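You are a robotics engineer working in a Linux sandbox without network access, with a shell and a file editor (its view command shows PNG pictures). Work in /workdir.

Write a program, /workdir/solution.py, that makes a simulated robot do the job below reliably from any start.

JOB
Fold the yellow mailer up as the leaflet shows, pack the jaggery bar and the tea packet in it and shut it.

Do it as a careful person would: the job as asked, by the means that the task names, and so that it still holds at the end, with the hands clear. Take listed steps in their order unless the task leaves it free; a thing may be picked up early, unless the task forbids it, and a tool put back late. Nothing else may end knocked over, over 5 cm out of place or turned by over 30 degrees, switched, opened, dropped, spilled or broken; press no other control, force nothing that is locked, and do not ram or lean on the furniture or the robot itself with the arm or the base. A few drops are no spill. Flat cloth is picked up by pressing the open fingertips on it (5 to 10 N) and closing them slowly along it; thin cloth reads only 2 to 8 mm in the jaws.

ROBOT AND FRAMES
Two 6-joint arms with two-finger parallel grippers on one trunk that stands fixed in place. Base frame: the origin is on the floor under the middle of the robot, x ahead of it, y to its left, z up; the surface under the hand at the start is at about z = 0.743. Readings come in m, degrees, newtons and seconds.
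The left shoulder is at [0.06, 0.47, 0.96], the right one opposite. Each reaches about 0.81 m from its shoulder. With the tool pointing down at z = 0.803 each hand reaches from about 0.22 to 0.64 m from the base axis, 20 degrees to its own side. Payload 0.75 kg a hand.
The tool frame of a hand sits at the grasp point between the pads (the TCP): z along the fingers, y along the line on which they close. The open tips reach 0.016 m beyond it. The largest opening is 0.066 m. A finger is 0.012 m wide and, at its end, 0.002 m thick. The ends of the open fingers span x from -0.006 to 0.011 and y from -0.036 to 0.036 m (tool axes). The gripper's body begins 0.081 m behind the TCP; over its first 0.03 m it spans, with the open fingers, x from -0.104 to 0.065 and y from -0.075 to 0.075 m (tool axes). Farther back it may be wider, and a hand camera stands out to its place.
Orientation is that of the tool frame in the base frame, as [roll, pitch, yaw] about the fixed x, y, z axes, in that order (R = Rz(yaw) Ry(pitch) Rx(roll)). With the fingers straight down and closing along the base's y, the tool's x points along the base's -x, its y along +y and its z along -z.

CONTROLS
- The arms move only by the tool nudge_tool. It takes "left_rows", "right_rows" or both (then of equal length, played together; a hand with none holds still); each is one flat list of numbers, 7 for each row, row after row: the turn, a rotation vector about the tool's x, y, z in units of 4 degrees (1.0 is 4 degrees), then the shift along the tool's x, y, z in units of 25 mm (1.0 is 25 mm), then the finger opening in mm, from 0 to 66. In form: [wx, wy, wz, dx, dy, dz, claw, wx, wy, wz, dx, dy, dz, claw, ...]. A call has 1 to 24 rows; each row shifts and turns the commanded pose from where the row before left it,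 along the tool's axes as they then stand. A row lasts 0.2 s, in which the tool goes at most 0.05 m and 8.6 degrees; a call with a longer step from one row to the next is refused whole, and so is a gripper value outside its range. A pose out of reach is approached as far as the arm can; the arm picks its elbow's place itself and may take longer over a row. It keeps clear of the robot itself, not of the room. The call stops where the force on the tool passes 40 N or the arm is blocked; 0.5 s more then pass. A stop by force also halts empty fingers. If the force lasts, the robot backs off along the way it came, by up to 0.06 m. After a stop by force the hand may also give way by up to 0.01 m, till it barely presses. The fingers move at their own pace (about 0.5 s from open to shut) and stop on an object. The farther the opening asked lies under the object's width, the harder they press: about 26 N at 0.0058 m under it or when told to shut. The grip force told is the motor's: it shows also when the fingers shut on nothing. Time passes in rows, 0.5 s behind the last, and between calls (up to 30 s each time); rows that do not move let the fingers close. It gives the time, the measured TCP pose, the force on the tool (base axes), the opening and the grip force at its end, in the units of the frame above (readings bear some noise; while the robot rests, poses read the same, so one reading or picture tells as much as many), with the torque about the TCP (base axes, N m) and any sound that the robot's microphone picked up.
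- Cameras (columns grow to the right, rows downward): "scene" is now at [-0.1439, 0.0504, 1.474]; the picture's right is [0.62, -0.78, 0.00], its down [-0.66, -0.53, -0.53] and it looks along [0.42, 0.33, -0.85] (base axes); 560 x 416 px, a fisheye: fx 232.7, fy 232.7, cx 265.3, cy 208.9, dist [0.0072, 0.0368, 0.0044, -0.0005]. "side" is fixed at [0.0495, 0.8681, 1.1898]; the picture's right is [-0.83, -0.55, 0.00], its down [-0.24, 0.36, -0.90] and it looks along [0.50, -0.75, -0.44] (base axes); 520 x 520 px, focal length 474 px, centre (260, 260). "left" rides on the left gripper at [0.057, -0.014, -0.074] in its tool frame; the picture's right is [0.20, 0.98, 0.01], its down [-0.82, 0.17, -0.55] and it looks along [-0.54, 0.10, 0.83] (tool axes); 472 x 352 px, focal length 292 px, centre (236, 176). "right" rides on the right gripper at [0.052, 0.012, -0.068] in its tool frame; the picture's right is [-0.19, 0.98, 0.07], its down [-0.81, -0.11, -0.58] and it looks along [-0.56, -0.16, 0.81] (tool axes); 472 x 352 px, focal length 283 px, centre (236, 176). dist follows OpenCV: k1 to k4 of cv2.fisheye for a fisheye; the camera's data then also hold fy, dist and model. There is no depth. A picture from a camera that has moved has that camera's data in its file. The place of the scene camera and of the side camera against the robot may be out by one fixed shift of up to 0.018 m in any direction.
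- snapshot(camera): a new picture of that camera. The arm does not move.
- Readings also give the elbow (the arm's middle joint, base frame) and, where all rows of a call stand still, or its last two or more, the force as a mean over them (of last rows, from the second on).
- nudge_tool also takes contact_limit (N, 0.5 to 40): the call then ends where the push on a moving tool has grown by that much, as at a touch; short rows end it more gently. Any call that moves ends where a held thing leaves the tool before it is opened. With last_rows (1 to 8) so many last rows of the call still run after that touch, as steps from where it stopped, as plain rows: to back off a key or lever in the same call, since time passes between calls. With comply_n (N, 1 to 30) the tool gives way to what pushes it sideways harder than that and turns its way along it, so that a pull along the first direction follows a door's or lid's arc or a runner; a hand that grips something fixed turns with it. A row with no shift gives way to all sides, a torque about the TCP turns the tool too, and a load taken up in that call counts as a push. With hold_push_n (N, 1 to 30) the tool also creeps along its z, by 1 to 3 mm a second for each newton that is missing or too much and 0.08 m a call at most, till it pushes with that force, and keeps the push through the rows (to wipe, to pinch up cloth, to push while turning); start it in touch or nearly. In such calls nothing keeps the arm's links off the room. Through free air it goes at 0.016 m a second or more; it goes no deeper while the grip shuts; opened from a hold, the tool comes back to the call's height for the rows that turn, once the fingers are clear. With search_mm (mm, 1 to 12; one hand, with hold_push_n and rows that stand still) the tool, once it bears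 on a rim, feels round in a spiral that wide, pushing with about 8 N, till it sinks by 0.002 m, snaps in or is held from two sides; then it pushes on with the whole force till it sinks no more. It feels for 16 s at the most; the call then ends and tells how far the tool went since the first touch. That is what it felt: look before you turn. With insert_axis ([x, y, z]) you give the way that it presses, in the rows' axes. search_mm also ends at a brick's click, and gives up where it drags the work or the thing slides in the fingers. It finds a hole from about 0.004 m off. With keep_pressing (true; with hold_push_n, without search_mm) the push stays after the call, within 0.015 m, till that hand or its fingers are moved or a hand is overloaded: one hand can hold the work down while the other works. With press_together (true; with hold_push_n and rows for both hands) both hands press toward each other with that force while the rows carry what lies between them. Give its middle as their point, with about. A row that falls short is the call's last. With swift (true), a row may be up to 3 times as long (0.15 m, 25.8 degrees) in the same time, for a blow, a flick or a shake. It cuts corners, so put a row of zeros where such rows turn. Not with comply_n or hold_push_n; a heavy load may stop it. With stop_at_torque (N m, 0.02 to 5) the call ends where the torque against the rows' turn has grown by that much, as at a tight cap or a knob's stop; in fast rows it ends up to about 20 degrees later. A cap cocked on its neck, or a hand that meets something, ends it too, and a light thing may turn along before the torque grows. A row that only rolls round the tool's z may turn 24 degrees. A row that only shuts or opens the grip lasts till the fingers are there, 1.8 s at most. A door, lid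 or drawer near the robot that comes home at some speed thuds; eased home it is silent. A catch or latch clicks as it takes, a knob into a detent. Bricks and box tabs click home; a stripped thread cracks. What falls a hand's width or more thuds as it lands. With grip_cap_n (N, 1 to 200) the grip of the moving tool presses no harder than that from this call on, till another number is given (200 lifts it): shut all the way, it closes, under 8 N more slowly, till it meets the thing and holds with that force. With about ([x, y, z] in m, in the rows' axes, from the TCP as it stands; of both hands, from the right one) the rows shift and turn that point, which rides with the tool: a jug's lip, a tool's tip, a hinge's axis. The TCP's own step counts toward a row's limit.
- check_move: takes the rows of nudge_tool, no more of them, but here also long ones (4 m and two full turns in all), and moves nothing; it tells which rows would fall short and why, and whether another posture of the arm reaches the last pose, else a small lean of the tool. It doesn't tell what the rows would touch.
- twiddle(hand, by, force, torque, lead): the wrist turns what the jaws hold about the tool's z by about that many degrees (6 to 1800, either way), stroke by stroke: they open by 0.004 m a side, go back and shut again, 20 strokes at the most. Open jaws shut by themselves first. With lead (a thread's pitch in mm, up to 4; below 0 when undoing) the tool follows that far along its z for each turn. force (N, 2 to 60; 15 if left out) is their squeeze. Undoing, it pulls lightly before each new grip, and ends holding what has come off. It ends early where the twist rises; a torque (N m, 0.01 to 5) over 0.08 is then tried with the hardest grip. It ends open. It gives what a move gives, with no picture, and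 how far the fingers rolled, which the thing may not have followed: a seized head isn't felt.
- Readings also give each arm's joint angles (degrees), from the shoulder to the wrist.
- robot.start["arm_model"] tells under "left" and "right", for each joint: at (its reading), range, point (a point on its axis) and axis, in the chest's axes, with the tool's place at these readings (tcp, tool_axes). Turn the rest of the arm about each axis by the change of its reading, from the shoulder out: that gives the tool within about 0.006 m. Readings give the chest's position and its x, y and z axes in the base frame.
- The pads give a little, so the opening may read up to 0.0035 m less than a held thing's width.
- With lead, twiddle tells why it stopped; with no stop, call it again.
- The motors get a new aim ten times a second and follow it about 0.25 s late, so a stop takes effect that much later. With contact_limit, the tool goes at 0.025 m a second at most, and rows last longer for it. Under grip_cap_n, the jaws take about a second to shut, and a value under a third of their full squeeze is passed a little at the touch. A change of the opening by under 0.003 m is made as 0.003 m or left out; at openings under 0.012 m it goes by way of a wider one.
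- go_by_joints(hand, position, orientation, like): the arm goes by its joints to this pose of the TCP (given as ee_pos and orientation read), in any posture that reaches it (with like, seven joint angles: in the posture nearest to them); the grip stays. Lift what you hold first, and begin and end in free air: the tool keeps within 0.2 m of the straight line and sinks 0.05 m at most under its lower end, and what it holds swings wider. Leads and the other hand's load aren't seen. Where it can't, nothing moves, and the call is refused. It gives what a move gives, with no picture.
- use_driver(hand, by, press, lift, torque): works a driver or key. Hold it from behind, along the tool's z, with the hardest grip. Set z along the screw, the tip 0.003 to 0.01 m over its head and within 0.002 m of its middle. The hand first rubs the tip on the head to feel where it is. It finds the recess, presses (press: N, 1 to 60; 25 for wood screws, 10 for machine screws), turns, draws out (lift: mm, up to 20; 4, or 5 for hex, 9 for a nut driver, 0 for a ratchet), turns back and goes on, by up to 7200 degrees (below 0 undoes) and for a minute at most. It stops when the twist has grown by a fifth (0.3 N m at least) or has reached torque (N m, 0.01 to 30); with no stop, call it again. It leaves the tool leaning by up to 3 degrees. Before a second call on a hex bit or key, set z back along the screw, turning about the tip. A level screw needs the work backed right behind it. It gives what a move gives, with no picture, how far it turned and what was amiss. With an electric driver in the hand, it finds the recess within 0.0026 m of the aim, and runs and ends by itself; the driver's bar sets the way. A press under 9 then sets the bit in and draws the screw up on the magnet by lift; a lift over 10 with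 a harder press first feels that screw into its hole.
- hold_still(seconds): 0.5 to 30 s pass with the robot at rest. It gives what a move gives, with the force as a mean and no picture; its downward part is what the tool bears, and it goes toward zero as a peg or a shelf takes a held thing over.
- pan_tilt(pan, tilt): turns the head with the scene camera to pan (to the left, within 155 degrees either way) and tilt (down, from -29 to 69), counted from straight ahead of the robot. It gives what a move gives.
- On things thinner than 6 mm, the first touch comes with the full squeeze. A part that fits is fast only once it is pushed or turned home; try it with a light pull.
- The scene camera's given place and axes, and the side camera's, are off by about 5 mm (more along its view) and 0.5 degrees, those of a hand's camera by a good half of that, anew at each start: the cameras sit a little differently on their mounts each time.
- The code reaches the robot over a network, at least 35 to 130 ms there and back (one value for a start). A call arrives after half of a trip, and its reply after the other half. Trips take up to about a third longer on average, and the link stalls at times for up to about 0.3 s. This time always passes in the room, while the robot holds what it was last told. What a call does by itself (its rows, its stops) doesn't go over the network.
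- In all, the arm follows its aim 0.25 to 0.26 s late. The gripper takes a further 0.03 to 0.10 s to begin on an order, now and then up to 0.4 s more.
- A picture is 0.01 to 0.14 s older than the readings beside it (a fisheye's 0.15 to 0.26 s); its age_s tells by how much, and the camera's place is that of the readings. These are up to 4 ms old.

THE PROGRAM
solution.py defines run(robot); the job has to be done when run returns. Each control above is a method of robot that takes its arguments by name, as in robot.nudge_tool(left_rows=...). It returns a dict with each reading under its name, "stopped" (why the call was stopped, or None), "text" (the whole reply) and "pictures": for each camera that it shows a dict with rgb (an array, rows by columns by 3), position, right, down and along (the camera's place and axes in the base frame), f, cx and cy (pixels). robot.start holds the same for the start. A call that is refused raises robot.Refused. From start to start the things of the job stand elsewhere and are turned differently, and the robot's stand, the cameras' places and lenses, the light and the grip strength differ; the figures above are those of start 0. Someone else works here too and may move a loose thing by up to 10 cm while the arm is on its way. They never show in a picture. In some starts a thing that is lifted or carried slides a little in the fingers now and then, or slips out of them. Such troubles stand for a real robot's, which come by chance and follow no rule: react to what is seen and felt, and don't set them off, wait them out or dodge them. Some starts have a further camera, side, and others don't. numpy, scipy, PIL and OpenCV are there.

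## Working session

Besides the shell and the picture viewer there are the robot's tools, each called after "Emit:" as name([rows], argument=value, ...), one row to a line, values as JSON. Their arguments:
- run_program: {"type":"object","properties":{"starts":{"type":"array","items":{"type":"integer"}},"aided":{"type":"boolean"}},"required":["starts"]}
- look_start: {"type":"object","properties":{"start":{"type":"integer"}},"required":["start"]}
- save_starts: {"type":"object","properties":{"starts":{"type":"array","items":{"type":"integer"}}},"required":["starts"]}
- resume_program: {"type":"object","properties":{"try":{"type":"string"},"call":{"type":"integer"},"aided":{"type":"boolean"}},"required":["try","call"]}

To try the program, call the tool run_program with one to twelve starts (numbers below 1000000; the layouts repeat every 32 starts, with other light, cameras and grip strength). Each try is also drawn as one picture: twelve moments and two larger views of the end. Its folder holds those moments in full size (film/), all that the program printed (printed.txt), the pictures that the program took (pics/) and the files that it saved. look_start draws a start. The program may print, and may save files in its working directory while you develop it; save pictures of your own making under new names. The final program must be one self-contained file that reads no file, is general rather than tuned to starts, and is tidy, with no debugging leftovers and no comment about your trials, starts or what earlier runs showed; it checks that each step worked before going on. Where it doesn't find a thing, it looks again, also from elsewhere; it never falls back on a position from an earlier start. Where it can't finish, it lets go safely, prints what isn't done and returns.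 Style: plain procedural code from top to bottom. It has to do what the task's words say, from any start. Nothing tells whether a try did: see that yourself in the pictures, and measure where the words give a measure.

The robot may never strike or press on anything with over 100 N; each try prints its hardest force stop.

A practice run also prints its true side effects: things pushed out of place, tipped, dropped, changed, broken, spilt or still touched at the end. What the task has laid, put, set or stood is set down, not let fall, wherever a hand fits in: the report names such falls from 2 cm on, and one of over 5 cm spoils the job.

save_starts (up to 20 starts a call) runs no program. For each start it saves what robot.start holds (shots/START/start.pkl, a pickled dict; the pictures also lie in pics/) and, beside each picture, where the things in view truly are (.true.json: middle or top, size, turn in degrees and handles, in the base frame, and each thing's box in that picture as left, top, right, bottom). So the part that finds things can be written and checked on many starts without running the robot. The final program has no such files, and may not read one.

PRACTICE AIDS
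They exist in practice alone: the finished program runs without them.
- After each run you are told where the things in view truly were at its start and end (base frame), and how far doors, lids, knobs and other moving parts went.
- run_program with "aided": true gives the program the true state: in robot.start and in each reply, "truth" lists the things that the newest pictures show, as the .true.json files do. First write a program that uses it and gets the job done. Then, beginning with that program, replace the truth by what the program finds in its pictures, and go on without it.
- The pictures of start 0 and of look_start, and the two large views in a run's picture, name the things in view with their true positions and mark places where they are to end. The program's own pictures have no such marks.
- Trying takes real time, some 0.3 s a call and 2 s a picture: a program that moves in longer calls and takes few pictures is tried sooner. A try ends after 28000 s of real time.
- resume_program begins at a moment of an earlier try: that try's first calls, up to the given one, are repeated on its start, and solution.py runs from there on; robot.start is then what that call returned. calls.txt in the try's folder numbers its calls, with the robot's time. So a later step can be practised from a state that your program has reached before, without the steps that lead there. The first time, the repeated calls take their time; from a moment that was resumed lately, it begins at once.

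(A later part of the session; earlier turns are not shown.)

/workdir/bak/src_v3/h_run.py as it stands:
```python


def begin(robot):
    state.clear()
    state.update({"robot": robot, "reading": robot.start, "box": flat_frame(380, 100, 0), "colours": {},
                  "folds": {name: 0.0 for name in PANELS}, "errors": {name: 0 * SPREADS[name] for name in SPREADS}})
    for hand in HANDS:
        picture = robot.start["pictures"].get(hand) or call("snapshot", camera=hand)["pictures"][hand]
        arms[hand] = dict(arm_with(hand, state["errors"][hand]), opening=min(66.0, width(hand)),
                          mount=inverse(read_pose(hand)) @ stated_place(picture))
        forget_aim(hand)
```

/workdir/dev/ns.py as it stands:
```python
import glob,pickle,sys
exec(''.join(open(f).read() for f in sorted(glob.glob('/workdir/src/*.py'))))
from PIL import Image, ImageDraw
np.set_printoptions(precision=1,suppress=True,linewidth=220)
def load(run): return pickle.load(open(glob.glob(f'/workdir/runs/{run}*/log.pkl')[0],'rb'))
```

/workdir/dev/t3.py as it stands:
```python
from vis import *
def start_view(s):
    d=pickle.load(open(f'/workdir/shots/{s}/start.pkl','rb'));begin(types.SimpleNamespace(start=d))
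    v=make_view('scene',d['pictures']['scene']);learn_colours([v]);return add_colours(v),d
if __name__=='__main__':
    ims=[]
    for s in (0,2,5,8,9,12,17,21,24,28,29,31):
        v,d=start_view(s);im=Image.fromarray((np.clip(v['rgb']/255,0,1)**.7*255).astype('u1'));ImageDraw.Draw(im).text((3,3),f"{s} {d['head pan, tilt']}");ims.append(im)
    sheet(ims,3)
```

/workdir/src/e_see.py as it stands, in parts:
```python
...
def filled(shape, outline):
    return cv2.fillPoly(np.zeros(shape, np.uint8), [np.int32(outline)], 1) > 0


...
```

```bash
cd /workdir; cat src/g_job.py; ls dev; cat dev/build.py dev/dbg.py dev/o.sh
```

```text
# ---------------------------------------------------------------- the ways of the hands

def fork_at(angle, y):
    """The left hand's open jaws round the lid's wing, one finger under it."""
    tilt, opening = np.interp(angle, (0, 45), (56, 76)), np.interp(angle, (0, 40), (50, 30))
    R = axes(attitude(-90, tilt, 0)[:, 2], inward(BACK, angle))
    return at(swing((HALF_DEPTH, y), BACK, 135, angle, -CARD / 2), R, -opening / 2), opening


def fork_way():
    lifting = [(*fork_at(a, np.interp(a, (3, 50), (124, 80))), 2 * inward(BACK, a))
               for a in (3, 6, 10, 15, 20, 30, 40, 50, 60, 70, 80)]
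    return ([(raised(fork_at(0, 146)[0], height), 50) for height in (60, 3)] + [fork_at(0, 144), fork_at(0, 124)]
            + lifting + [fork_at(a, 80) for a in (70, 60, 50, 40, 35)] + [fork_at(35, 160)])


def pusher_at(angle, y=72, push=0):
    radius = np.interp(angle, (100, 120, 140, 155), (135, 100, 68, 52))
    R = attitude(-90, np.interp(angle, (100, 160), (72, 45)), 0)
    point = swing((HALF_DEPTH, y), BACK, radius, angle, -3 - 3 * abs(cos_sin(angle)[0]))
    return at(point, R), 0, push * inward(BACK, angle)


def pusher_way(start):
    """The shut fingers go behind the lid and press the back wall far over, since it springs back by half."""
    pushing = [pusher_at(a, push=np.interp(a, (100, 140), (2, 6))) for a in np.linspace(start, 150, 13)]
    return ([pusher_at(start - 10, 165), pusher_at(start - 10)] + pushing
            + [pusher_at(a) for a in range(150, 75, -10)] + [pusher_at(80, 170)])


def chisel_at(angle, radius, push=0, opening=24):
    """The left hand's lower finger under the front wall."""
    R = attitude(0, 90 - max(angle, 48), -90)
    point = swing((-HALF_DEPTH, -45), FRONT, radius, angle, -CARD / 2)
    return at(point + UP, R, -np.sign(R[0, 1]) * max(opening, CARD) / 2), opening, push * inward(FRONT, max(angle, 30))


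def chisel_way():
    return ([(raised(chisel_at(0, 74)[0], height), 24) for height in (35, 4)]
            + [(chisel_at(0, 72)[0], 24, -1.5 * UP), (chisel_at(0, 56)[0], 24, (2, 0, -1.5))]
            + [chisel_at(a, np.interp(a, (0, 50), (56, 52)), 4) for a in np.linspace(4, 50, 11)]
            + [chisel_at(45, 44, 2), chisel_at(42, 34, 1), chisel_at(46, 34, 2, 8)]
            + [(chisel_at(a, 34, 0, 0)[0], 0, -3 * UP) for a in range(55, 106, 10)]
            + [chisel_at(a, 34, 0, 0) for a in range(100, 59, -10)])


def tuck_way():
    """The jaws take the tuck flap from the left and roll it forwards."""
    def on_tuck(angle):
        tuck = panel_frames(np.eye(4), {**state["folds"], "tuck": angle})["tuck"]
        return at(apply(tuck, (TUCK_CREASE + 38, 60, CARD / 2)), axes((0, -1, 0), -tuck[:3, 2]))

    start = state["folds"]["tuck"]
    angles = [*np.linspace(start, 126, 11)[1:], *np.linspace(126, 62, 4)]
    return [(backed(on_tuck(start), 45), 44), (on_tuck(start), 44)] + [(on_tuck(a), 0) for a in angles]


def tilted_with_lid(T, angle):
    lids = [panel_frames(np.eye(4), {**state["folds"], "lid": a})["lid"] for a in (angle, state["folds"]["lid"])]
    return lids[0] @ inverse(lids[1]) @ T


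def ear_way(side, wall):
    """Open jaws come from the side; one finger ploughs the ear round till both press it flat on its wall."""
    s, out = SIDE[side], {"front": -1, "back": 1}[wall]
    lean, start = state["folds"][wall], min(state["folds"]["%s %s ear" % (side, wall)], 0) - 25

    def finger(angle, radius, height, opening=66):
        c, n = cos_sin(angle)
        R = attitude(-90 * s, np.interp(height, (16, 42), (54, 70)), 0) if out > 0 else attitude(-90 * s, 50, 180)
        point = swing((out * HALF_DEPTH, s * (EAR_CREASE + radius * c)), (out, 0), height,
                      lean if height < 20 else 90, radius * n)
        return at(point, R, -out * np.sign(R[0, 1]) * opening / 2), opening

    if wall == "back":
        way = [finger(a, 46, 14) for a in (start, 0, 20, 40, 60, 80, 100, 70)]
        way += [finger(35, 46, 19), finger(35, 40, 42), finger(60, 38, 42), finger(80, 36, 42)]
    else:
        way = [finger(a, 38, 42) for a in (start, 0, 20, 40, 60, 80)]
    return [(backed(way[0][0], 45), 66), *way, finger(100, 35, 42, 58), finger(120, 36, 42, 48),
            finger(140, 38, 42, 36), (finger(170, 30, 42, 10)[0], 14)]


def wing_way(side):
    s = SIDE[side]
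    lid = panel_frames(np.eye(4), state["folds"])["lid"]
    R = axes(attitude(-90 * s, 68, 0)[:, 2], -s * lid[:3, 2])

    def finger(angle, radius, opening=66):
        c, n = cos_sin(angle)
        point = apply(lid, (LID_CREASE + 48, s * (WING_CREASE + radius * c), CARD / 2 + radius * n + 5 * max(n, 0) ** 4))
        return at(point, R, -s * opening / 2), opening

    way = [finger(a, 42) for a in range(-25, 96, 20)]
    return [(backed(way[0][0], 45), 66), *way, finger(110, 38, 58), finger(125, 38, 48), finger(140, 38, 36),
            (finger(170, 30, 10)[0], 14)]


def roller_at(side, outer, over, tilt, opening, push=0, reach=46):
    """A finger's end on the inner side wall, which has been rolled `over` the outer wall's top."""
    s = SIDE[side]
    folds = {side + " outer": outer, side + " top": over / 3, side + " inner": over * 2 / 3}
    inner = panel_frames(np.eye(4), folds)[side + " inner"]
    R = rot_x(-s * np.radians(tilt)) @ attitude(0, np.interp(outer, (0, 60), (0, 24)), 0)
    return at(apply(inner, (0, s * (INNER_CREASE + reach), 0)), R, -s * opening / 2), opening, push * inner[:3, 2]


def roll_way(side):
    under = [(raised(roller_at(side, 0, 0, 50, 0, reach=reach)[0], height), 0)
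             for reach, height in ((80, 20), (72, 4), (54, 4))]
    return under + [roller_at(side, *row) for row in (
        (10, 0, 55, 0, 1), (25, 0, 60, 0, 2), (40, 0, 60, 0, 2), (55, 5, 55, 0, 2), (70, 10, 45, 0, 2),
        (85, 15, 35, 0, 3), (90, 30, 28, 15, 4), (90, 50, 18, 35, 5, 48), (90, 70, 8, 55, 5, 50), (90, 90, 0, 66, 5, 51),
        (90, 105, 0, 66, 5, 50), (90, 120, 0, 64, 5, 50), (90, 135, 0, 54, 5, 51), (90, 150, 0, 44, 3, 56),
        (90, 160, 0, 36, 2, 64))]


def closer_at(angle, push=0):
    """Both fingers' ends on the lid's outer face."""
    lid = panel_frames(np.eye(4), {"back": 90, "lid": angle})["lid"]
    R = attitude(180, np.interp(angle, (-30, 90), (72, 35)), 0)
    return at(apply(lid, (LID_CREASE + 92, 0, -3)), R), 66, push * lid[:3, 2]


def steerer_at(lid, angle, radius=42, push=0):
    """Both fingers' ends on the tuck flap's outer face."""
    tuck = panel_frames(np.eye(4), {"back": 90, "lid": lid, "tuck": angle})["tuck"]
    return at(apply(tuck, (TUCK_CREASE + radius, 0, -2)), attitude(0, 55, 0)), 66, push * tuck[:3, 2]


def stow_way(height, lean, flip):
    """Down into the mailer, tipped forwards so that the hand passes under the tuck flap and clears the lid."""
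    R = rot_y(np.radians(-10)) @ rot_z(flip * np.pi / 2) @ attitude(0, lean, 0)
    return [(at(point, R), 0) for point in ((-60, 0, 120), (-15, 0, 100), (-12, 0, 60), (14, 0, height + 14), (17, 0, height))]


def viewing_pose(hand, target, R, distance):
    """The pose with tool axes R in which the hand's camera sees the target between the fingers' ends."""
    eye = arms[hand]["mount"][:3, 3]
    return frame(target - R @ (eye - unit(eye) * distance), R)


def viewing_postures(hand, count):
    """Postures, as unlike each other as may be, in which the hand's camera looks at the blank."""
    options = []
    for spot, towards, tilt, roll, distance in product(((0, 0), (170, 0), (20, 190), (20, -190)), range(0, 360, 45),
                                                       (5, 30, 50, 70), range(0, 360, 90), (250, 340)):
        T = viewing_pose(hand, apply(state["box"], (*spot, 0)), attitude(towards, tilt, roll), distance)
        q = postures_for(hand, T)[0]
        if joint_margin(q) > 10 and q[0] < 1.7 and q[1] > -0.4 and q[4] > 0.3 and (T @ arms[hand]["mount"])[2, 2] < -0.55:
            centres, radii = arm_balls(hand, q, 66)
            if min((centres[..., 2] - radii).min(), platform_gap(centres, radii), things_gap(centres, radii)) > 70:
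                options.append(q)
    check(len(options) > 3, "the %s hand's camera cannot be brought over the blank" % hand)
    options, weights, chosen = np.array(options), [2, 2, 2, 1, 1.5, 0.6], [0]
    while len(chosen) < count:
        chosen.append(np.linalg.norm((options[:, None] - options[chosen]) * weights, axis=2).min(axis=1).argmax())
    return sorted(options[chosen], key=lambda q: q[3] + q[5])


b.sh
build.py
cal.pkl
cal1.py
cal2.py
cal3.py
cal4.py
cal_s1.pkl
calib.pkl
col.py
dbg.py
dry.py
e1.py
e2.py
e3.py
e3_053.py
e4.py
explib.py
fing.py
flat.py
flat2.py
geo.py
kin.py
last.sh
lay.py
m.png
m.py
m2.png
m3.png
mkmaps.py
mont.py
ns.py
o.sh
ov.py
rect.py
s2.py
s3.py
s4.py
servo.py
shape.py
t1.py
t2.py
t3.py
t4.py
t5.py
t6.py
top.py
util.py
vis.py
x.py
import sys,glob,pickle,base64,zlib,re
# build.py final | build.py 'python code or file' [run call]
s=''.join(open(f).read().strip('\n')+'\n\n\n' for f in sorted(glob.glob('/workdir/src/*.py')))
if sys.argv[1]=='final': s=''.join(l for l in s.splitlines(True) if not l.rstrip().endswith('#D'))
else:
    R=''
    if len(sys.argv)>2:
        n=int(sys.argv[3]);e=pickle.load(open(glob.glob(f'/workdir/runs/{sys.argv[2]}/log.pkl')[0],'rb'))[n]
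        R=base64.b64encode(zlib.compress(pickle.dumps(dict(arms=e['arms'],state=e['state'],n=n)))).decode()
    s+=f'RESUME={R!r}\n'+open('/workdir/dev/dbg.py').read()+(open('/workdir/dev/'+sys.argv[1]).read() if sys.argv[1].endswith('.py') else sys.argv[1])
compile(s,'solution.py','exec')
open('/workdir/solution.py','w').write(s.rstrip()+'\n')

import pickle,copy,traceback,sys
np.set_printoptions(precision=1,suppress=True,linewidth=220)
OUT=[];LOG=[];TRUTH={};FRESH=set();SHOWN={};STOP_AT=99;MAXFAIL=1
def say(*a): OUT.append(" ".join(" ".join(str(x) for x in a).split()).replace('[ ','[').replace(' ]',']'))
SHORT={'front wall':'F','back wall':'B','lid':'lid','tuck flap':'tuck','left outer wall':'Lo','left wall top':'Lt','left inner wall':'Li','right outer wall':'Ro','right wall top':'Rt','right inner wall':'Ri','left front ear':'Lfe','left back ear':'Lbe','right front ear':'Rfe','right back ear':'Rbe','left lid wing':'Lw','right lid wing':'Rw'}
LONG={v:'yellow mailer '+k for k,v in SHORT.items()}
PN={'F':'front','B':'back','lid':'lid','tuck':'tuck',**{a+k:s+' '+v for a,s in zip('LR',HANDS) for k,v in dict(o='outer',t='top',i='inner',fe='front ear',be='back ear',w='wing').items()}}
def _note(r,name):
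    if r.get('truth'): FRESH.clear()
    for t in r.get('truth',[]): TRUTH[t['name']]=t; FRESH.add(t['name'])
    LOG.append(dict(tag=name,**r));_keep()
    for l in r['text'].split('\n'):
        if 'heard' in l and name!='start': say('  ',len(LOG)-1,l)
def _keep(): LOG[-1].update(arms=copy.deepcopy(arms),state={k:v if k=='things' else copy.deepcopy(v) for k,v in state.items() if k not in('robot','reading')})
_call=call
def call(name,**a):
    r=_call(name,**a);_note(r,name);return r
def ang(n): return TRUTH[LONG[n]]['now'] if LONG[n] in TRUTH else np.nan
def true_frame():
    loc={'':(0,0),' back wall':(59,0),' front wall':(-59,0),' left outer wall':(0,93.3),' right outer wall':(0,-93.3)}
    ks=[k for k in loc if 'yellow mailer'+k in FRESH]
    if not ks: return state['box']
    A=np.array([complex(*loc[k]) for k in ks]);B=np.array([complex(*TRUTH['yellow mailer'+k]['pivot' if k else 'centre'][:2]) for k in ks])*1000
    a=np.angle(((B-B.mean())*np.conj(A-A.mean())).sum()+3000*np.exp(1j*np.radians(TRUTH['yellow mailer']['yaw']+90)));c=B.mean()-A.mean()*np.exp(1j*a)
    return state.get('gauge',np.eye(4))@flat_frame(c.real,c.imag,np.degrees(a))
def ints(v): return np.round(v).astype(int)
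def changed():
    o=[v for v in LONG if LONG[v] in FRESH and abs(ang(v)-SHOWN.get(v,0))>1.5]
    SHOWN.update({v:ang(v) for v in o});return ' '.join(f'{v}={ang(v):.0f}' for v in o)
def off(): D=inverse(state['box'])@true_frame();return np.r_[D[:2,3],heading_of(D)]
def st(tag='',*hands):
    M=true_frame();t=TRUTH.get('yellow mailer',{}).get('tilt',0)
    say(len(LOG)-1,tag,*[f"{h[0]}{ints((inverse(M)@pose(h))[:3,3])}f{ints(M[:3,:3].T@force(h))}" for h in hands],f'M{ints(off())}'*bool(abs(off()).max()>1.5),f't{t}'*(t>1),changed())
def looked(share,length,loose):
    c=changed()
    if share<.6 or abs(off()*[1,1,2]).max()>2.5 or loose or c: say(len(LOG)-1,'look %.1f'%share,f'M{ints(off())}'*bool(abs(off()*[1,1,2]).max()>2.5),*[f'{k}:{state["folds"][k]:.0f}' for k in loose],c)
def calibrated(shares):
    state.pop('gauge',0);o=off();state['gauge']=state['box']@inverse(true_frame());say('cal',np.percentile(shares,[0,30]),o,*[state['errors'][h][[2,9,10,11]] for h in HANDS])
def found(name,p):
    if name in TRUTH: t=TRUTH[name];say('  found',round(state['misfit'],2),np.r_[p[:2]-apply(state['gauge'],np.array(t['centre'])*1000)[:2],(p[2]-t['yaw']+90)%180-90,p[4]-t['size'][1]*1000])
def snap(*cams):
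    for c in cams: call('snapshot',camera=c)
def resume():
    if RESUME:
        import base64,zlib
        d=pickle.loads(zlib.decompress(base64.b64decode(RESUME)));arms.update(d['arms']);state.update(d['state']);LOG.extend([None]*d['n']);state['failures']=0
    _note(state['robot'].start,'start');first()
def first(): pass
def next_step():
    if state['step']: call('hold_still',seconds=.5)
    say('==',len(LOG)-1,'step',state['step'],'t',int(state['reading']['time']),changed());return state['step']<STOP_AT
def where(): return ' '.join(f'{f.name}:{f.lineno}' for f in traceback.extract_tb(sys.exc_info()[2]) if f.name not in('run','check','play','move'))
def troubled(t):
    say('!!',len(LOG)-1,str(t)[:110],where(),changed())
    if state['failures']+1>=MAXFAIL: raise SystemExit
_run=run
def run(robot):
    try: _run(robot)
    except SystemExit: pass
    except Exception as e: say('EXC',where(),repr(e))
    finally:
        say('end',state['step'],'t',int(state['reading']['time']),changed())
        pickle.dump(LOG,open('log.pkl','wb')); open('out.txt','w').write('\n'.join(OUT)+'\n')
#!/bin/sh
# o.sh [pattern] [run]: out.txt of every start of the last (or given) run
r=${2:-$(ls /workdir/runs | tail -1 | cut -c1-3)}
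for d in $(ls -dv /workdir/runs/${r}*); do echo "#### $(basename $d)"; grep -E "${1:-.}" $d/out.txt; done
```

```bash
cd /workdir; cat src/h_run.py; cat dev/mkmaps.py dev/dry.py
```

```text
# ---------------------------------------------------------------- the steps of the job

def fold(name):
    return state["folds"][name]


def survey():
    """Look over the table with the arms out of the way."""
    for hand in HANDS:
        park(hand)
    view = look()
    state["packets"] = {name: find_packet(view, name) for name in state["packets"]}
    map_table(view)
    return view


def get_bearings():
    """Find the blank, and learn from its known outline where the cameras and the fingers truly are."""
    call("pan_tilt", pan=5 + 12 * state["failures"], tilt=55)
    for hand in HANDS:
        park(hand)
    above = take("scene")
    learn_colours([above])
    search_box(add_colours(above), range(-180, 180, 6))
    spreads = {"box": [30, 30, 10], **SPREADS}
    fit([above], spreads, [20, 14, 8, 5])
    views, place = [survey()], state["box"]
    for hand in HANDS:
        own = []
        for q in viewing_postures(hand, 10):
            go_to_posture(hand, q, 66)
            call("hold_still", seconds=0.5)
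            own.append(take(hand))
        learn_colours(own)
        views += [add_colours(view) for view in own] + [survey()]
        check(is_at(place, 4), "the blank has been moved")
    fit(views, spreads, [60, 60, 50, 40, 30, 20])
    shares = fit(views, spreads, [20, 12, 8, 5, 3])[:, 0]
    calibrated(shares) #D
    check(np.percentile(shares, 30) > 0.6, "the pictures of the blank do not agree")
    survey()


def raise_back_wall():
    wing, fork = pry_way((182, WING_CREASE), (0, 1), 56.7, 22, -1, 17), fork_way()
    on_floor = pin_way((-15, -60, CARD), attitude(80, 50, 0), 27)
    on_side = pin_way((0, -180, CARD), attitude(80, 45, 0), 27)
    slide_to(find_place([("right", on_floor), ("right", on_side), ("left", wing), ("left", fork),
                         ("left", pusher_way(30))], (370, 170, 0)))
    if fold("back") < 15:
        pry(wing, 10)
        approach("left", fork)
        pin("right", on_floor)
        work("left", fork[1:2], free=True)
        settle("left")
        work("left", fork[2:4], 20)
        st('under', 'left', 'right') #D
        work("left", fork[4:15], 70)
        st('forked', 'left') #D
        work("left", fork[15:], free=True)
        withdraw("right", 0)
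        state["folds"]["back"] = 30
        look({"back": range(0, 70, 5)})
        check(fold("back") > 15, "the lid did not come up")
    for _ in range(2):
        if fold("back") < 85:
            pusher = pusher_way(fold("back"))
            pin("right", on_side)
            approach("left", pusher)
            work("left", pusher[1:2], free=True)
            work("left", pusher[2:15], 70)
            for push in range(12, 70, 4):
                work("left", [pusher_at(150, push=push)])
                st(push, 'left') #D
                if np.linalg.norm(force("left")) > 32:
                    break
            call("hold_still", seconds=12)
            st('pressed', 'left', 'right') #D
            work("left", pusher[15:], 80, free=True)
            withdraw("right", 0)
            state["folds"].update({"back": 86, "left back ear": -15, "right back ear": -15})
            look({"back": range(30, 130, 5)})
    check(fold("back") > 75, "the back wall does not stay up")


def raise_front_wall():
    notch, chisel = pry_way((-HALF_DEPTH, 0), FRONT, 56, 20, 1, 22), chisel_way()
    on_floor = pin_way((-5, -80, CARD), attitude(80, 52, 0), 36)
    park("right")
    slide_to(find_place([("right", on_floor), ("left", notch), ("left", chisel)], (465, 170, 0)))
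    pry(notch, 14)
    approach("left", chisel)
    pin("right", on_floor)
    work("left", chisel[1:2], free=True)
    settle("left")
    work("left", chisel[2:4], 15)
    st('under', 'left', 'right') #D
    work("left", chisel[4:15], 40)
    work("left", chisel[15:18], 30)
    grip("left", 0)
    st(f'pinched w{width("left"):.1f}', 'left') #D
    check(width("left") > 1, "the front wall did not come up")
    withdraw("right", 130)
    work("left", chisel[18:24])
    work("left", chisel[24:])
    state["folds"]["front"] = 55
    let_go("left")


def fold_flap(hand, way):
    """Plough a flap round and pinch it flat on its wall."""
    approach(hand, way)
    work(hand, way[1:2], free=True)
    work(hand, way[2:-1], 50)
    st('ploughed', hand) #D
    work(hand, way[-1:], 25)
    grip(hand, 0, 20)
    st(f'flap shut w{width(hand):.1f}', hand) #D
    check(4 < width(hand) < 14, "a flap did not fold")


def leave_flap(hand):
    T = arms[hand]["goal"]
    move(hand, [(T, 40), (backed(T, 25), 66), (backed(T, 75), 66)], 70, free=True)


def roll_side(side):
    """Get under the side's edge while the right hand lifts the mailer, roll it over the ears and press its tabs home."""
    way, held, clicks = roll_way(side), arms["right"]["goal"], state["clicks"]

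    def astride(height, opening, push=0):
        return at((0, SIDE[side] * 88.5, height), way[-1][0][:3, :3]), opening, -push * UP

    approach("left", way)
    move("right", [(raised(held, 28), 0)])
    work("left", way[1:3], 50, free=True)
    st('under', 'left') #D
    move("right", [(held, 0)], 50)
    work("left", way[3:], 50)
    st(f'rolled w{width("left"):.0f}', 'left') #D
    work("left", [astride(9, 14)], 20)
    work("left", [astride(9, 0), astride(16, 0)], 10, grip_cap_n=200)
    st(f'shut w{width("left"):.1f}', 'left') #D
    grip("left", 0, 14)
    for height in (10, 6):
        work("left", [astride(height, 0, 20)], 20)
    st(f'down w{width("left"):.1f}', 'left') #D
    work("left", [astride(8, 0)])
    grip("left", 36)
    work("left", [(backed(astride(8, 0)[0], 85), 36)], free=True)
    check(state["clicks"] > clicks, "the %s side's tabs did not click home" % side)
    state["folds"].update({side + " outer": 90, side + " top": 80, side + " inner": 100})


def close_side(side):
    for wall in ("front", "back"):
        ear = "%s %s ear" % (side, wall)
        if fold(ear) < 70:
            fold_flap("left", ear_way(side, wall))
            leave_flap("left")
            state["folds"][ear] = 90
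    roll_side(side)
    let_go("right", 110)


def side_place(side, hold, near):
    ways = [roll_way(side), ear_way(side, "front"), ear_way(side, "back")]
    return find_place([("right", hold)] + [("left", way) for way in ways], near, {"front": 90})


def close_left_side():
    hold = hold_way("right", 48, -38, 90)
    survey()
    carry(side_place("left", hold, (400, 165, 0)), [("left", 38)])
    hold_front("right", hold)
    let_go("left", 80)
    close_side("left")


def close_right_side():
    hold = hold_way("left", 42, 8)
    survey()
    bring_to(side_place("right", hold, (385, 70, 175)))
    approach("left", [(raised(ear_way("right", "front")[0][0], 60), 66)])
    hold_front("right", hold)
    close_side("right")


def fold_lid_flaps():
    hold = hold_way("right", 42, -8)
    survey()
    bring_to(find_place([("right", hold), ("right", wing_way("right")), ("left", tuck_way()),
                         ("left", wing_way("left"))], (380, 150, -5)))
    look({"lid": ()})
    tuck = tuck_way()
    approach("left", tuck)
    hold_front("right", hold)
    work("left", tuck[:2], free=True)
    grip("left", 0)
    check(width("left") > 1, "the jaws missed the tuck flap")
    work("left", tuck[2:12])
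    st('tuck', 'left') #D
    work("left", tuck[12:])
    let_go("left", 60, 34)
    state["folds"]["tuck"] = 60
    look({"lid": (), "tuck": ()})

    wing = wing_way("left")
    fold_flap("left", wing)
    work("left", [(tilted_with_lid(wing[-1][0], a), 0) for a in range(-5, -51, -9)])
    call("hold_still", seconds=4)
    work("left", [(tilted_with_lid(wing[-1][0], a), 0) for a in (-45, -35, -24)])
    state["folds"].update({"left wing": 172, "lid": -24})
    let_go("right", 110)
    look({"lid": ()})
    fold_flap("right", wing_way("right"))
    for hand in HANDS:
        leave_flap(hand)
        state["folds"][hand + " wing"] = 100


def choose_grasp(packet, level):
    """The right hand's pose round a packet, and its way with it onto that level in the mailer."""
    options = []
    for lean, flip, towards in product((0, 20, -20), (1, -1), (0, 180)):
        grasp = flat_frame(*packet[:3]) @ at((0, 0, PACKET_FOOT + 9), attitude(towards, lean, 0))
        stow = stow_way(level + 12, lean, flip)
        poses = densely([grasp, raised(grasp, 110)] + [point[0] for point in placed(stow)])
        options.append((min(arm_room("right", poses, 66), ENOUGH_ROOM) - abs(lean) / 10, grasp, stow))
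    return max(options, key=lambda option: option[0])[1:]


def lies_there(view, name, packet):
    outline = cv2.convexHull(np.int32(project(view["lens"], place_of(view), packet_points(packet))))
    expected, free = filled(view["shape"], outline), robot_depth(view) == FAR
    seen = np.zeros(view["shape"], bool)
    for patch in outlines(shaped(packet_colour(view, name) & ~mailer_mask(view), cv2.MORPH_CLOSE, 15)):
        seen |= filled(view["shape"], cv2.convexHull(patch))
    say('  overlap', round((seen & expected & free).sum() / ((seen | expected) & free).sum(), 2)) #D
    return (seen & expected & free).sum() > 0.72 * ((seen | expected) & free).sum()


def pack(name):
    packet = state["packets"][name]
    check(packet is not None, "the %s is not seen" % name)
    level = CARD + 21 * (len(PACKETS) - len(state["packets"]))
    grasp, stow = choose_grasp(packet, level)
    travel("right", [viewing_pose("right", grasp[:3, 3], grasp[:3, :3], 240), grasp], 66)
    call("hold_still", seconds=0.5)
    packet = find_packet(take("right"), name)
    check(packet is not None, "the %s is not where it was" % name)
    found(name, packet) #D
    grasp, stow = choose_grasp(packet, level)
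    travel("right", [raised(grasp, 35), grasp], 66)
    settle("right", 1.5)
    check(lies_there(take("right"), name, packet), "the %s has been moved" % name)
    move("right", [(grasp, 66)], 60, free=True)
    grip("right", 0, 6)
    held = width("right")
    check(abs(held - packet[4]) < 8, "the jaws missed the %s" % name)
    move("right", [(raised(grasp, 110), 0)])
    work("right", stow[:3], free=True)
    settle("right", 2)
    work("right", stow[3:], 40)
    st(f'in {held:.1f} {width("right"):.1f}', 'right') #D
    check(width("right") > held - 8, "the %s slipped out" % name)
    grip("right", held + 8)
    del state["packets"][name]
    work("right", [(T, held + 8) for T, _ in stow[-2::-1]], 60, free=True)


def turn_for_packing():
    stow = stow_way(15, 0, 1)
    tasks = [("right", stow), ("right", front_way() + steering_way()), ("left", [closer_at(a) for a in (-35, 0, 45, 90)])]
    survey()
    bring_to(find_place(tasks, (360, 50, 90)))


def pack_goods():
    turn_for_packing()
    for name in list(state["packets"]):
        survey()
        pack(name)


def front_way():
    """The right hand's fingers bear on the front wall's top, and then go round the tuck flap."""
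    R = attitude(0, 55, 0)
    return [(at((x, 0, z), R), 66, -push * UP) for x, z, push in (
        (-80, 90, 0), (-48, 76, 0), (-48, 69, 14), (-48, 73, 0), (-100, 76, 0), (-100, 135, 0))]


def steering_way():
    """The right hand's fingers lead the tuck flap in behind the front wall, and then back that wall."""
    R, start = attitude(0, 55, 0), fold("tuck")
    return ([steerer_at(45, start - 15)] + [steerer_at(45, a, push=2) for a in np.linspace(start, 118, 5)]
            + [steerer_at(*row, 3) for row in TUCKING] + [(at((x, 0, z), R), 66) for x, z in ((-90, 80), (-90, 45), (-66, 45))])


TUCKING = ((52, 116, 42), (58, 113, 42), (63, 110, 40), (67, 107, 37))


def shut_lid():
    turn_for_packing()
    look({"lid": range(-30, 70, 6), "tuck": ()})
    closing = [closer_at(a, 2) for a in np.linspace(fold("lid") - 6, 45, 9)]
    front, steering = front_way(), steering_way()
    approach("left", [closer_at(a) for a in (fold("lid") - 14, 45, 90)])
    approach("right", front + steering)
    work("right", front[1:2], free=True)
    for hand in HANDS:
        settle(hand, 1.5)
    work("right", front[2:3], 20)
    work("left", closing, 50)
    state["folds"]["lid"] = 43
    st('half', 'left', 'right') #D
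    work("right", front[3:] + steering[:1], free=True)
    settle("right", 1.5)
    work("right", steering[1:6], 30)
    st('steered', 'left', 'right') #D
    move_together({"left": placed([closer_at(row[0], 3) for row in TUCKING]), "right": placed(steering[6:10])}, 20)
    st('tucked', 'left', 'right') #D
    work("right", steering[10:], free=True)
    work("left", [closer_at(a, push) for a, push in ((76, 3), (84, 4), (90, 5), (90, 15))], 20)
    call("hold_still", seconds=15)
    st('pressed', 'left') #D
    work("left", [closer_at(90), closer_at(86)], 10)
    state["folds"].update({"lid": 90, "tuck": 88})
    withdraw("left", 60, 40)
    withdraw("right", 60, 0)
    for hand in HANDS:
        park(hand)
    look({"lid": range(30, 91, 5)})
    check(fold("lid") > 84, "the lid does not stay shut")


STEPS = (("finding the blank", get_bearings), ("raising the back wall", raise_back_wall),
         ("raising the front wall", raise_front_wall), ("closing the left side", close_left_side),
         ("closing the right side", close_right_side), ("folding the lid's flaps", fold_lid_flaps),
         ("packing the jaggery bar and the tea packet", pack_goods), ("shutting the lid", shut_lid))


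def free_hands():
    for hand in HANDS:
        try:
            if pose(hand)[2, 3] < 160 or width(hand) < 20:
                let_go(hand, 80, min(width(hand) + 22, 66))
        except Trouble as trouble:
            print("The %s hand could not draw back: %s" % (hand, trouble))


def begin(robot):
    state.clear()
    state.update(robot=robot, reading=robot.start, box=flat_frame(380, 100, 0), folds=dict.fromkeys(PANELS, 0.0),
                 errors={name: 0 * SPREADS[name] for name in SPREADS}, colours={}, packets=dict.fromkeys(PACKETS),
                 things=cKDTree([-FAR * UP]), clicks=0, step=0, failures=0)
    for hand in HANDS:
        picture = robot.start["pictures"].get(hand) or call("snapshot", camera=hand)["pictures"][hand]
        arms[hand] = dict(arm_with(hand, state["errors"][hand]), opening=min(66.0, width(hand)),
                          mount=inverse(read_pose(hand)) @ stated_place(picture))
        forget_aim(hand)


def run(robot):
    begin(robot)
    resume() #D
    while state["step"] < len(STEPS) and state["failures"] < 4:
        try:
            if not next_step(): return #D
            STEPS[state["step"]][1]()
            state.update(step=state["step"] + 1, failures=0)
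        except Trouble as trouble:
            troubled(trouble) #D
            print("Trouble in %s: %s" % (STEPS[state["step"]][0], trouble))
            state["failures"] += 1
            free_hands()
    left_undone = [what for what, _ in STEPS[state["step"]:]]
    print("Not done: " + ", ".join(left_undone) if left_undone else "The mailer is folded, packed and shut.")
from t3 import *
M={}
for s in range(32):
    v,d=start_view(s);tr=truth(s);search_box(v,range(-60,90,6));fit([v],{'box':[30,30,10],'scene':SPREADS['scene']},[14,8,5]);state['packets']={n:find_packet(v,n) for n in PACKETS};map_table(v)
    sp=on_plane(v['lens'],place_of(v),pixel_grid(v['shape']));g=v['rgb'][...,1]
    m=shaped(((g>1.45*np.median(g))&(np.abs(v['cold'])<.2)|(v['yellow']>.5))&~shaped(mailer_mask(v),cv2.MORPH_DILATE,9)&(sp[...,0]>520)&(sp[...,1]>-330+250*(sp[...,0]<650))&(v['warm']>.08),cv2.MORPH_OPEN,5)
    cs=[c for c in outlines(m) if (v['yellow'][filled(v['shape'],c)]>.5).sum()>15 and cv2.contourArea(c)>900] 
    h=filled(v['shape'],cv2.convexHull(np.vstack(cs)));sp[...,2]=np.minimum(250,10+9*cv2.distanceTransform(np.uint8(h),cv2.DIST_L2,3))
    O=obstacles(s);O=O[O[:,0]<672];P=state['things'].data;P=P[(P[:,1]<-100)&(P[:,0]>400)]
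    M[s]=dict(box=state['box'],edges=state['edges'],packets=state['packets'],things=cKDTree(np.vstack([O,P,sp[::3,::3][h[::3,::3]]])));print(s,sp[h][:,0].min().round(),sp[h][:,1].min().round(),sp[h][:,1].max().round(),end=' | ')
pickle.dump(M,open('maps.pkl','wb'))
# dry.py layouts... : the whole program on ideal kinematics; prints places, tight spots, near collisions
import sys,pickle,glob,numpy as np,traceback,time
from scipy.spatial.transform import Rotation
SRC=compile(''.join(open(f).read().strip('\n')+'\n\n\n' for f in sorted(glob.glob('/workdir/src/*.py'))),'solution.py','exec');M=pickle.load(open('/workdir/dev/maps.pkl','rb'))
def dry(s):
    g={};exec(SRC,g);out=[];st,arms=g['state'],g['arms'];near={};T=[0]
    class Fake:
        start=pickle.load(open(f'/workdir/shots/{s}/start.pkl','rb'));Refused=ValueError
        def __getattr__(s,n): return lambda **a: dict(st['reading'],stopped=None,text='heard: click')
    def play(tracks,free=False,**o):
        r=st['reading']=dict(st['reading']);n=max(map(len,tracks.values()));T[0]+=n*.2+.7
        where=next(f'{f.name}:{f.lineno}' for f in traceback.extract_stack()[::-1] if f.filename=='solution.py' and f.name not in('move','move_together','work','travel','go_to_posture','approach','withdraw','let_go','grip','settle','pin','park'))
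        for i in range(n):
            for h,t in tracks.items():
                q,w,p=t[min(i,len(t)-1)];j=np.degrees(np.abs(q-arms[h]['q']).max())
                if j>25: near[where,'jump']=min(-j,near.get((where,'jump'),0))
                arms[h].update(q=q,opening=w,push=np.array(p),goal=g['pose_at'](h,q))
                P=g['chain'](h,q)[0];r[h+'_ee_pos']=(P[:3,3]-16*P[:3,2])/1000;r[h+'_orientation']=Rotation.from_matrix(P[:3,:3]).as_euler('xyz',degrees=True)
                r[h+'_joint angles']=np.insert(np.degrees(q),2,0);r[h+'_width']=w/1000
                if q[4]<0: near[where.split(':')[0],h[0]+'up']=0
            B={h:g['arm_balls'](h,arms[h]['q'],arms[h]['opening']) for h in arms};(a,ra),(b,rb)=B.values()
            for k,d,lim in [('arms',(np.linalg.norm(a[0][:,None]-b[0],axis=2)-ra[:,None]-rb).min(),12)]+[x for h in tracks for x in(('plat',g['platform_gap'](*B[h]),18),('thing',g['things_gap'](*B[h]) if 'pack' not in where else 9,0))]:
                if d<lim: near[where,k]=min(d,near.get((where,k),99))
    def check(c,t):
        if not c and ('reach' in t or 'room' in t): raise g['Trouble'](t)
    nop=lambda *a,**k:None
    def say(*a):
        t=' '.join(' '.join(map(str,a)).split()).replace('.','').replace('[ ','[').replace('place ','').replace(' room ','/')
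        if 'slid' not in t: out.append(t)
    g.update(play=play,check=check,look=nop,st=nop,say=say,ints=nop,found=nop,take=nop,map_table=nop,find_packet=lambda v,n:M[s]['packets'][n],lies_there=lambda *a:True)
    g['begin'](Fake());st.update(M[s]);st['packets']=dict(st['packets']);t0=time.time()
    try:
        g['survey']()
        for k,(_,f) in enumerate(g['STEPS'][1:]): out.append(f'|{k+1}');f()
    except Exception as e: out.append('!! '+repr(e)+' '.join(f'{f.name}:{f.lineno}' for f in traceback.extract_tb(sys.exc_info()[2])[1:4]))
    return f'{s}: '+' '.join(out)+f' t{T[0]:.0f} cpu{time.time()-t0:.0f}'+'\n    '*bool(near)+'; '.join(f'{w} {k} {d:.0f}' for (w,k),d in near.items())
if __name__=='__main__':
    import multiprocessing as mp
    for r in mp.Pool(2).imap(dry,[int(a) for a in sys.argv[1:]] or range(32)): print(r,flush=True)
```

```bash
cd /workdir/dev; python3 - <<'E'
s=open('mkmaps.py').read()
s=s.replace("h=filled(v['shape'],cv2.convexHull(np.vstack(cs)));","h=filled(v['shape'],cv2.convexHull(np.vstack(cs))) if cs else (sp[...,0]>690)&(sp[...,0]<760)&(abs(sp[...,1]-100)<300);")
open('mkmaps.py','w').write(s)
E
time python3 mkmaps.py; cat lay.py t3.py
```

```text
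0 796.0 102.0 544.0 | 1 742.0 -329.0 -9.0 | 2 692.0 -172.0 245.0 | 3 710.0 -207.0 186.0 | 4 691.0 -198.0 400.0 | 5 813.0 -96.0 255.0 | 6 723.0 -53.0 243.0 | 7 789.0 303.0 496.0 | 8 750.0 115.0 565.0 | 9 811.0 67.0 443.0 | 10 738.0 81.0 348.0 | 11 779.0 -116.0 94.0 | 12 777.0 -20.0 215.0 | 13 670.0 -327.0 37.0 | 14 759.0 -89.0 282.0 | 15 804.0 6.0 322.0 | 16 727.0 -259.0 270.0 | 17 712.0 -322.0 69.0 | 18 762.0 140.0 518.0 | 19 710.0 75.0 374.0 | 20 803.0 -92.0 -4.0 | 21 776.0 -70.0 418.0 | 22 775.0 -257.0 237.0 | 23 753.0 -68.0 387.0 | 24 818.0 30.0 206.0 | 25 720.0 99.0 629.0 | 26 792.0 -149.0 225.0 | 27 778.0 -202.0 68.0 | 28 764.0 229.0 378.0 | 29 681.0 -248.0 284.0 | 30 759.0 -25.0 216.0 | 31 676.0 -23.0 226.0 | from ns import *
import json
def truth(s):
    tr={}
    for c in('scene','left','right','side'):
        try:
            d=json.load(open(f'/workdir/shots/{s}/pics/000_{c}.true.json'))
            for t in (d if isinstance(d,list) else d['things']): tr[t['name']]=t
        except FileNotFoundError: pass
    return tr
if __name__=='__main__':
  P=rim_points(np.eye(4),{})[0][::4]
  for s in range(32):
    tr=truth(s);m=tr['yellow mailer'];n=tr.get('napkin');a,b=[np.array(tr[k]['centre']) for k in('tea packet','jaggery bar')];t=tr.get('parcel tray',dict(centre=(a+b)/2,size=[.127,.191],yaw=90+np.degrees(np.arctan2(*(a-b)[1::-1]))))
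    T=flat_frame(t['centre'][0]*1000,t['centre'][1]*1000,t['yaw']);hs=np.array(t['size'][:2])*500
    o=[]
    for x,h in((340,0),(400,0),(400,-15),(400,20)):
        for y in range(400,-10,-10):
            Q=apply(inverse(T)@flat_frame(x,y,h),P)[:,:2]
            if np.linalg.norm(np.maximum(np.abs(Q)-hs,0),axis=1).min()<15: break
        o.append(y+10)
    print(s,(np.array(m['centre'][:2])*1000).astype(int),int(m['yaw']+90),'tray',T[:2,3].astype(int),int(t['yaw']),o,n and (np.array(n['centre'][:2])*1000).astype(int))
def obstacles(s):
    tr=truth(s);a,b=[np.array(tr[k]['centre']) for k in('tea packet','jaggery bar')]
    tr.setdefault('parcel tray',dict(centre=(a+b)/2,size=[.127,.191,.012],yaw=90+np.degrees(np.arctan2(*(a-b)[1::-1]))))
    P=[np.array([(675+z*.3,y,z) for y in range(-200,500,12) for z in range(0,300,12)])]
    for k in('parcel tray','tea packet','jaggery bar'):
        t=tr[k];h=np.array(t['size'])*500
        P.append(apply(flat_frame(t['centre'][0]*1000,t['centre'][1]*1000,t['yaw']),np.mgrid[-h[0]:h[0]:14j,-h[1]:h[1]:14j,2:2*h[2]+3:2j].reshape(3,-1).T))
    return np.vstack(P)
from vis import *
def start_view(s):
    d=pickle.load(open(f'/workdir/shots/{s}/start.pkl','rb'));begin(types.SimpleNamespace(start=d))
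    v=make_view('scene',d['pictures']['scene']);learn_colours([v]);return add_colours(v),d
if __name__=='__main__':
    ims=[]
    for s in (0,2,5,8,9,12,17,21,24,28,29,31):
        v,d=start_view(s);im=Image.fromarray((np.clip(v['rgb']/255,0,1)**.7*255).astype('u1'));ImageDraw.Draw(im).text((3,3),f"{s} {d['head pan, tilt']}");ims.append(im)
    sheet(ims,3)
real	0m7.074s
user	0m6.981s
sys	0m0.373s
```

```bash
cd /workdir/dev; export OMP_NUM_THREADS=1 OPENBLAS_NUM_THREADS=1; time timeout 550 python3 dry.py 0 1 2 3
```

```text
0: |1 [340 185] 0/8 tight 2 |2 [465 245] -21/-2 |3 [385 195] -14/8 tight -125 !! Trouble("a pose is out of the left arm's reach")close_left_side:1513 carry:1166 hold_front:1145 t206 cpu10
    raise_front_wall:1443 jump -45; raise_front_wall:1444 jump -44
1: |1 [370 170] 0/9 |2 [465 170] 0/8 |3 [400 165] 0/10 tight -174 !! Trouble("a pose is out of the left arm's reach")close_left_side:1513 carry:1166 hold_front:1145 t197 cpu1
2: |1 [370 170] 0/9 |2 [465 170] 0/8 |3 [400 165] 0/10 tight -174 !! Trouble("a pose is out of the left arm's reach")close_left_side:1513 carry:1166 hold_front:1145 t196 cpu1
3: |1 [370 170] 0/9 |2 [465 170] 0/8 |3 [400 165] 0/10 tight -174 !! Trouble("a pose is out of the left arm's reach")close_left_side:1513 carry:1166 hold_front:1145 t194 cpu1
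real	0m10.448s
user	0m13.921s
sys	0m0.134s
```

```bash
cd /workdir; ls bak runs | head -120; grep -n "hold_way" -r bak dev/*.py runs/04[3-9]*/solution.py runs/05*/solution.py 2>/dev/null | grep -v "def hold_way" | cut -c1-220 | head -30
```

```text
bak:
src_v2
src_v3

runs:
003_start0
004_start1
005_start1
006_start1
007_start1
008_start1
009_start1
009_start3
010_start1
011_start1
012_start1
013_start1
014_start1
015_start1
016_start1
017_start1
018_start1
019_start1
020_start1
021_start1
022_start1
023_start1
024_start1
025_start1
026_start1
027_start1
028_start1
029_start1
030_start1
031_start1
032_start1
033_start1
034_start1
035_start1
036_start1
037_start1
038_start1
039_start1
040_start1
041_start1
042_start1
043_start1
044_start1
045_start1
046_start1
047_start1
048_start1
049_start1
050_start1
051_start1
052_start1
053_start1
054_start28
055_start0
055_start2
055_start28
055_start9
dev/e3.py:9:    hold_front('left',hold_way('right',0,25));carry('left',flat_frame(360,50,90));let_go('left',80);park('left');see();level=3
dev/e3_053.py:9:    hold_front('left',hold_way('right',0,25));carry('left',flat_frame(360,50,90));let_go('left',80);park('left');see();level=3
runs/046_start1/solution.py:928:    w=hold_way('left',0,25);hold_front('left',w);carry('left',flat_frame(440,190,-90),30);carry('left',flat_frame(385,70,-185),30);let_go('left',80);see();st('turned')
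runs/046_start1/solution.py:930:    hold_front('right',hold_way('left',42,8));see(F=90);st('held','right')
runs/050_start1/solution.py:950:    hold_front('left',hold_way('left',0,25));carry('left',flat_frame(440,190,-90),15);carry('left',flat_frame(380,150,-5),15);let_go('left',80);see()
runs/050_start1/solution.py:951:    approach('left',tuck_way('left'));hold_front('right',hold_way('right',42,8));see()
runs/050_start1/solution.py:957:    hold_front('left',hold_way('right',0,25));carry('left',flat_frame(380,120,90),15);let_go('left',80);see();st('turned')
runs/051_start1/solution.py:957:    hold_front('left',hold_way('right',0,25));carry('left',flat_frame(380,120,90),15);let_go('left',80);see();st('turned')
runs/052_start1/solution.py:957:    see();hold_front('left',hold_way('right',0,25));carry('left',flat_frame(360,50,90));let_go('left',80);park('left');see();level=3
runs/053_start1/solution.py:961:    hold_front('left',hold_way('right',0,25));carry('left',flat_frame(360,50,90));let_go('left',80);park('left');see();level=3
runs/054_start28/solution.py:1126:    way, route = find_route([hold_way(side, 0, y) for side, y in spots], place, 8)
runs/054_start28/solution.py:1467:    hold = hold_way("right", 48, -38, 90)
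runs/054_start28/solution.py:1476:    hold = hold_way("left", 42, 8)
runs/054_start28/solution.py:1485:    hold = hold_way("right", 42, -8)
runs/055_start0/solution.py:1128:    way, route = find_route([hold_way(side, 0, y) for side, y in spots], place, 8)
runs/055_start0/solution.py:1469:    hold = hold_way("right", 48, -38, 90)
runs/055_start0/solution.py:1478:    hold = hold_way("left", 42, 8)
runs/055_start0/solution.py:1487:    hold = hold_way("right", 42, -8)
runs/055_start2/solution.py:1128:    way, route = find_route([hold_way(side, 0, y) for side, y in spots], place, 8)
runs/055_start2/solution.py:1469:    hold = hold_way("right", 48, -38, 90)
runs/055_start2/solution.py:1478:    hold = hold_way("left", 42, 8)
runs/055_start2/solution.py:1487:    hold = hold_way("right", 42, -8)
runs/055_start28/solution.py:1128:    way, route = find_route([hold_way(side, 0, y) for side, y in spots], place, 8)
runs/055_start28/solution.py:1469:    hold = hold_way("right", 48, -38, 90)
runs/055_start28/solution.py:1478:    hold = hold_way("left", 42, 8)
runs/055_start28/solution.py:1487:    hold = hold_way("right", 42, -8)
runs/055_start9/solution.py:1128:    way, route = find_route([hold_way(side, 0, y) for side, y in spots], place, 8)
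runs/055_start9/solution.py:1469:    hold = hold_way("right", 48, -38, 90)
runs/055_start9/solution.py:1478:    hold = hold_way("left", 42, 8)
runs/055_start9/solution.py:1487:    hold = hold_way("right", 42, -8)
```

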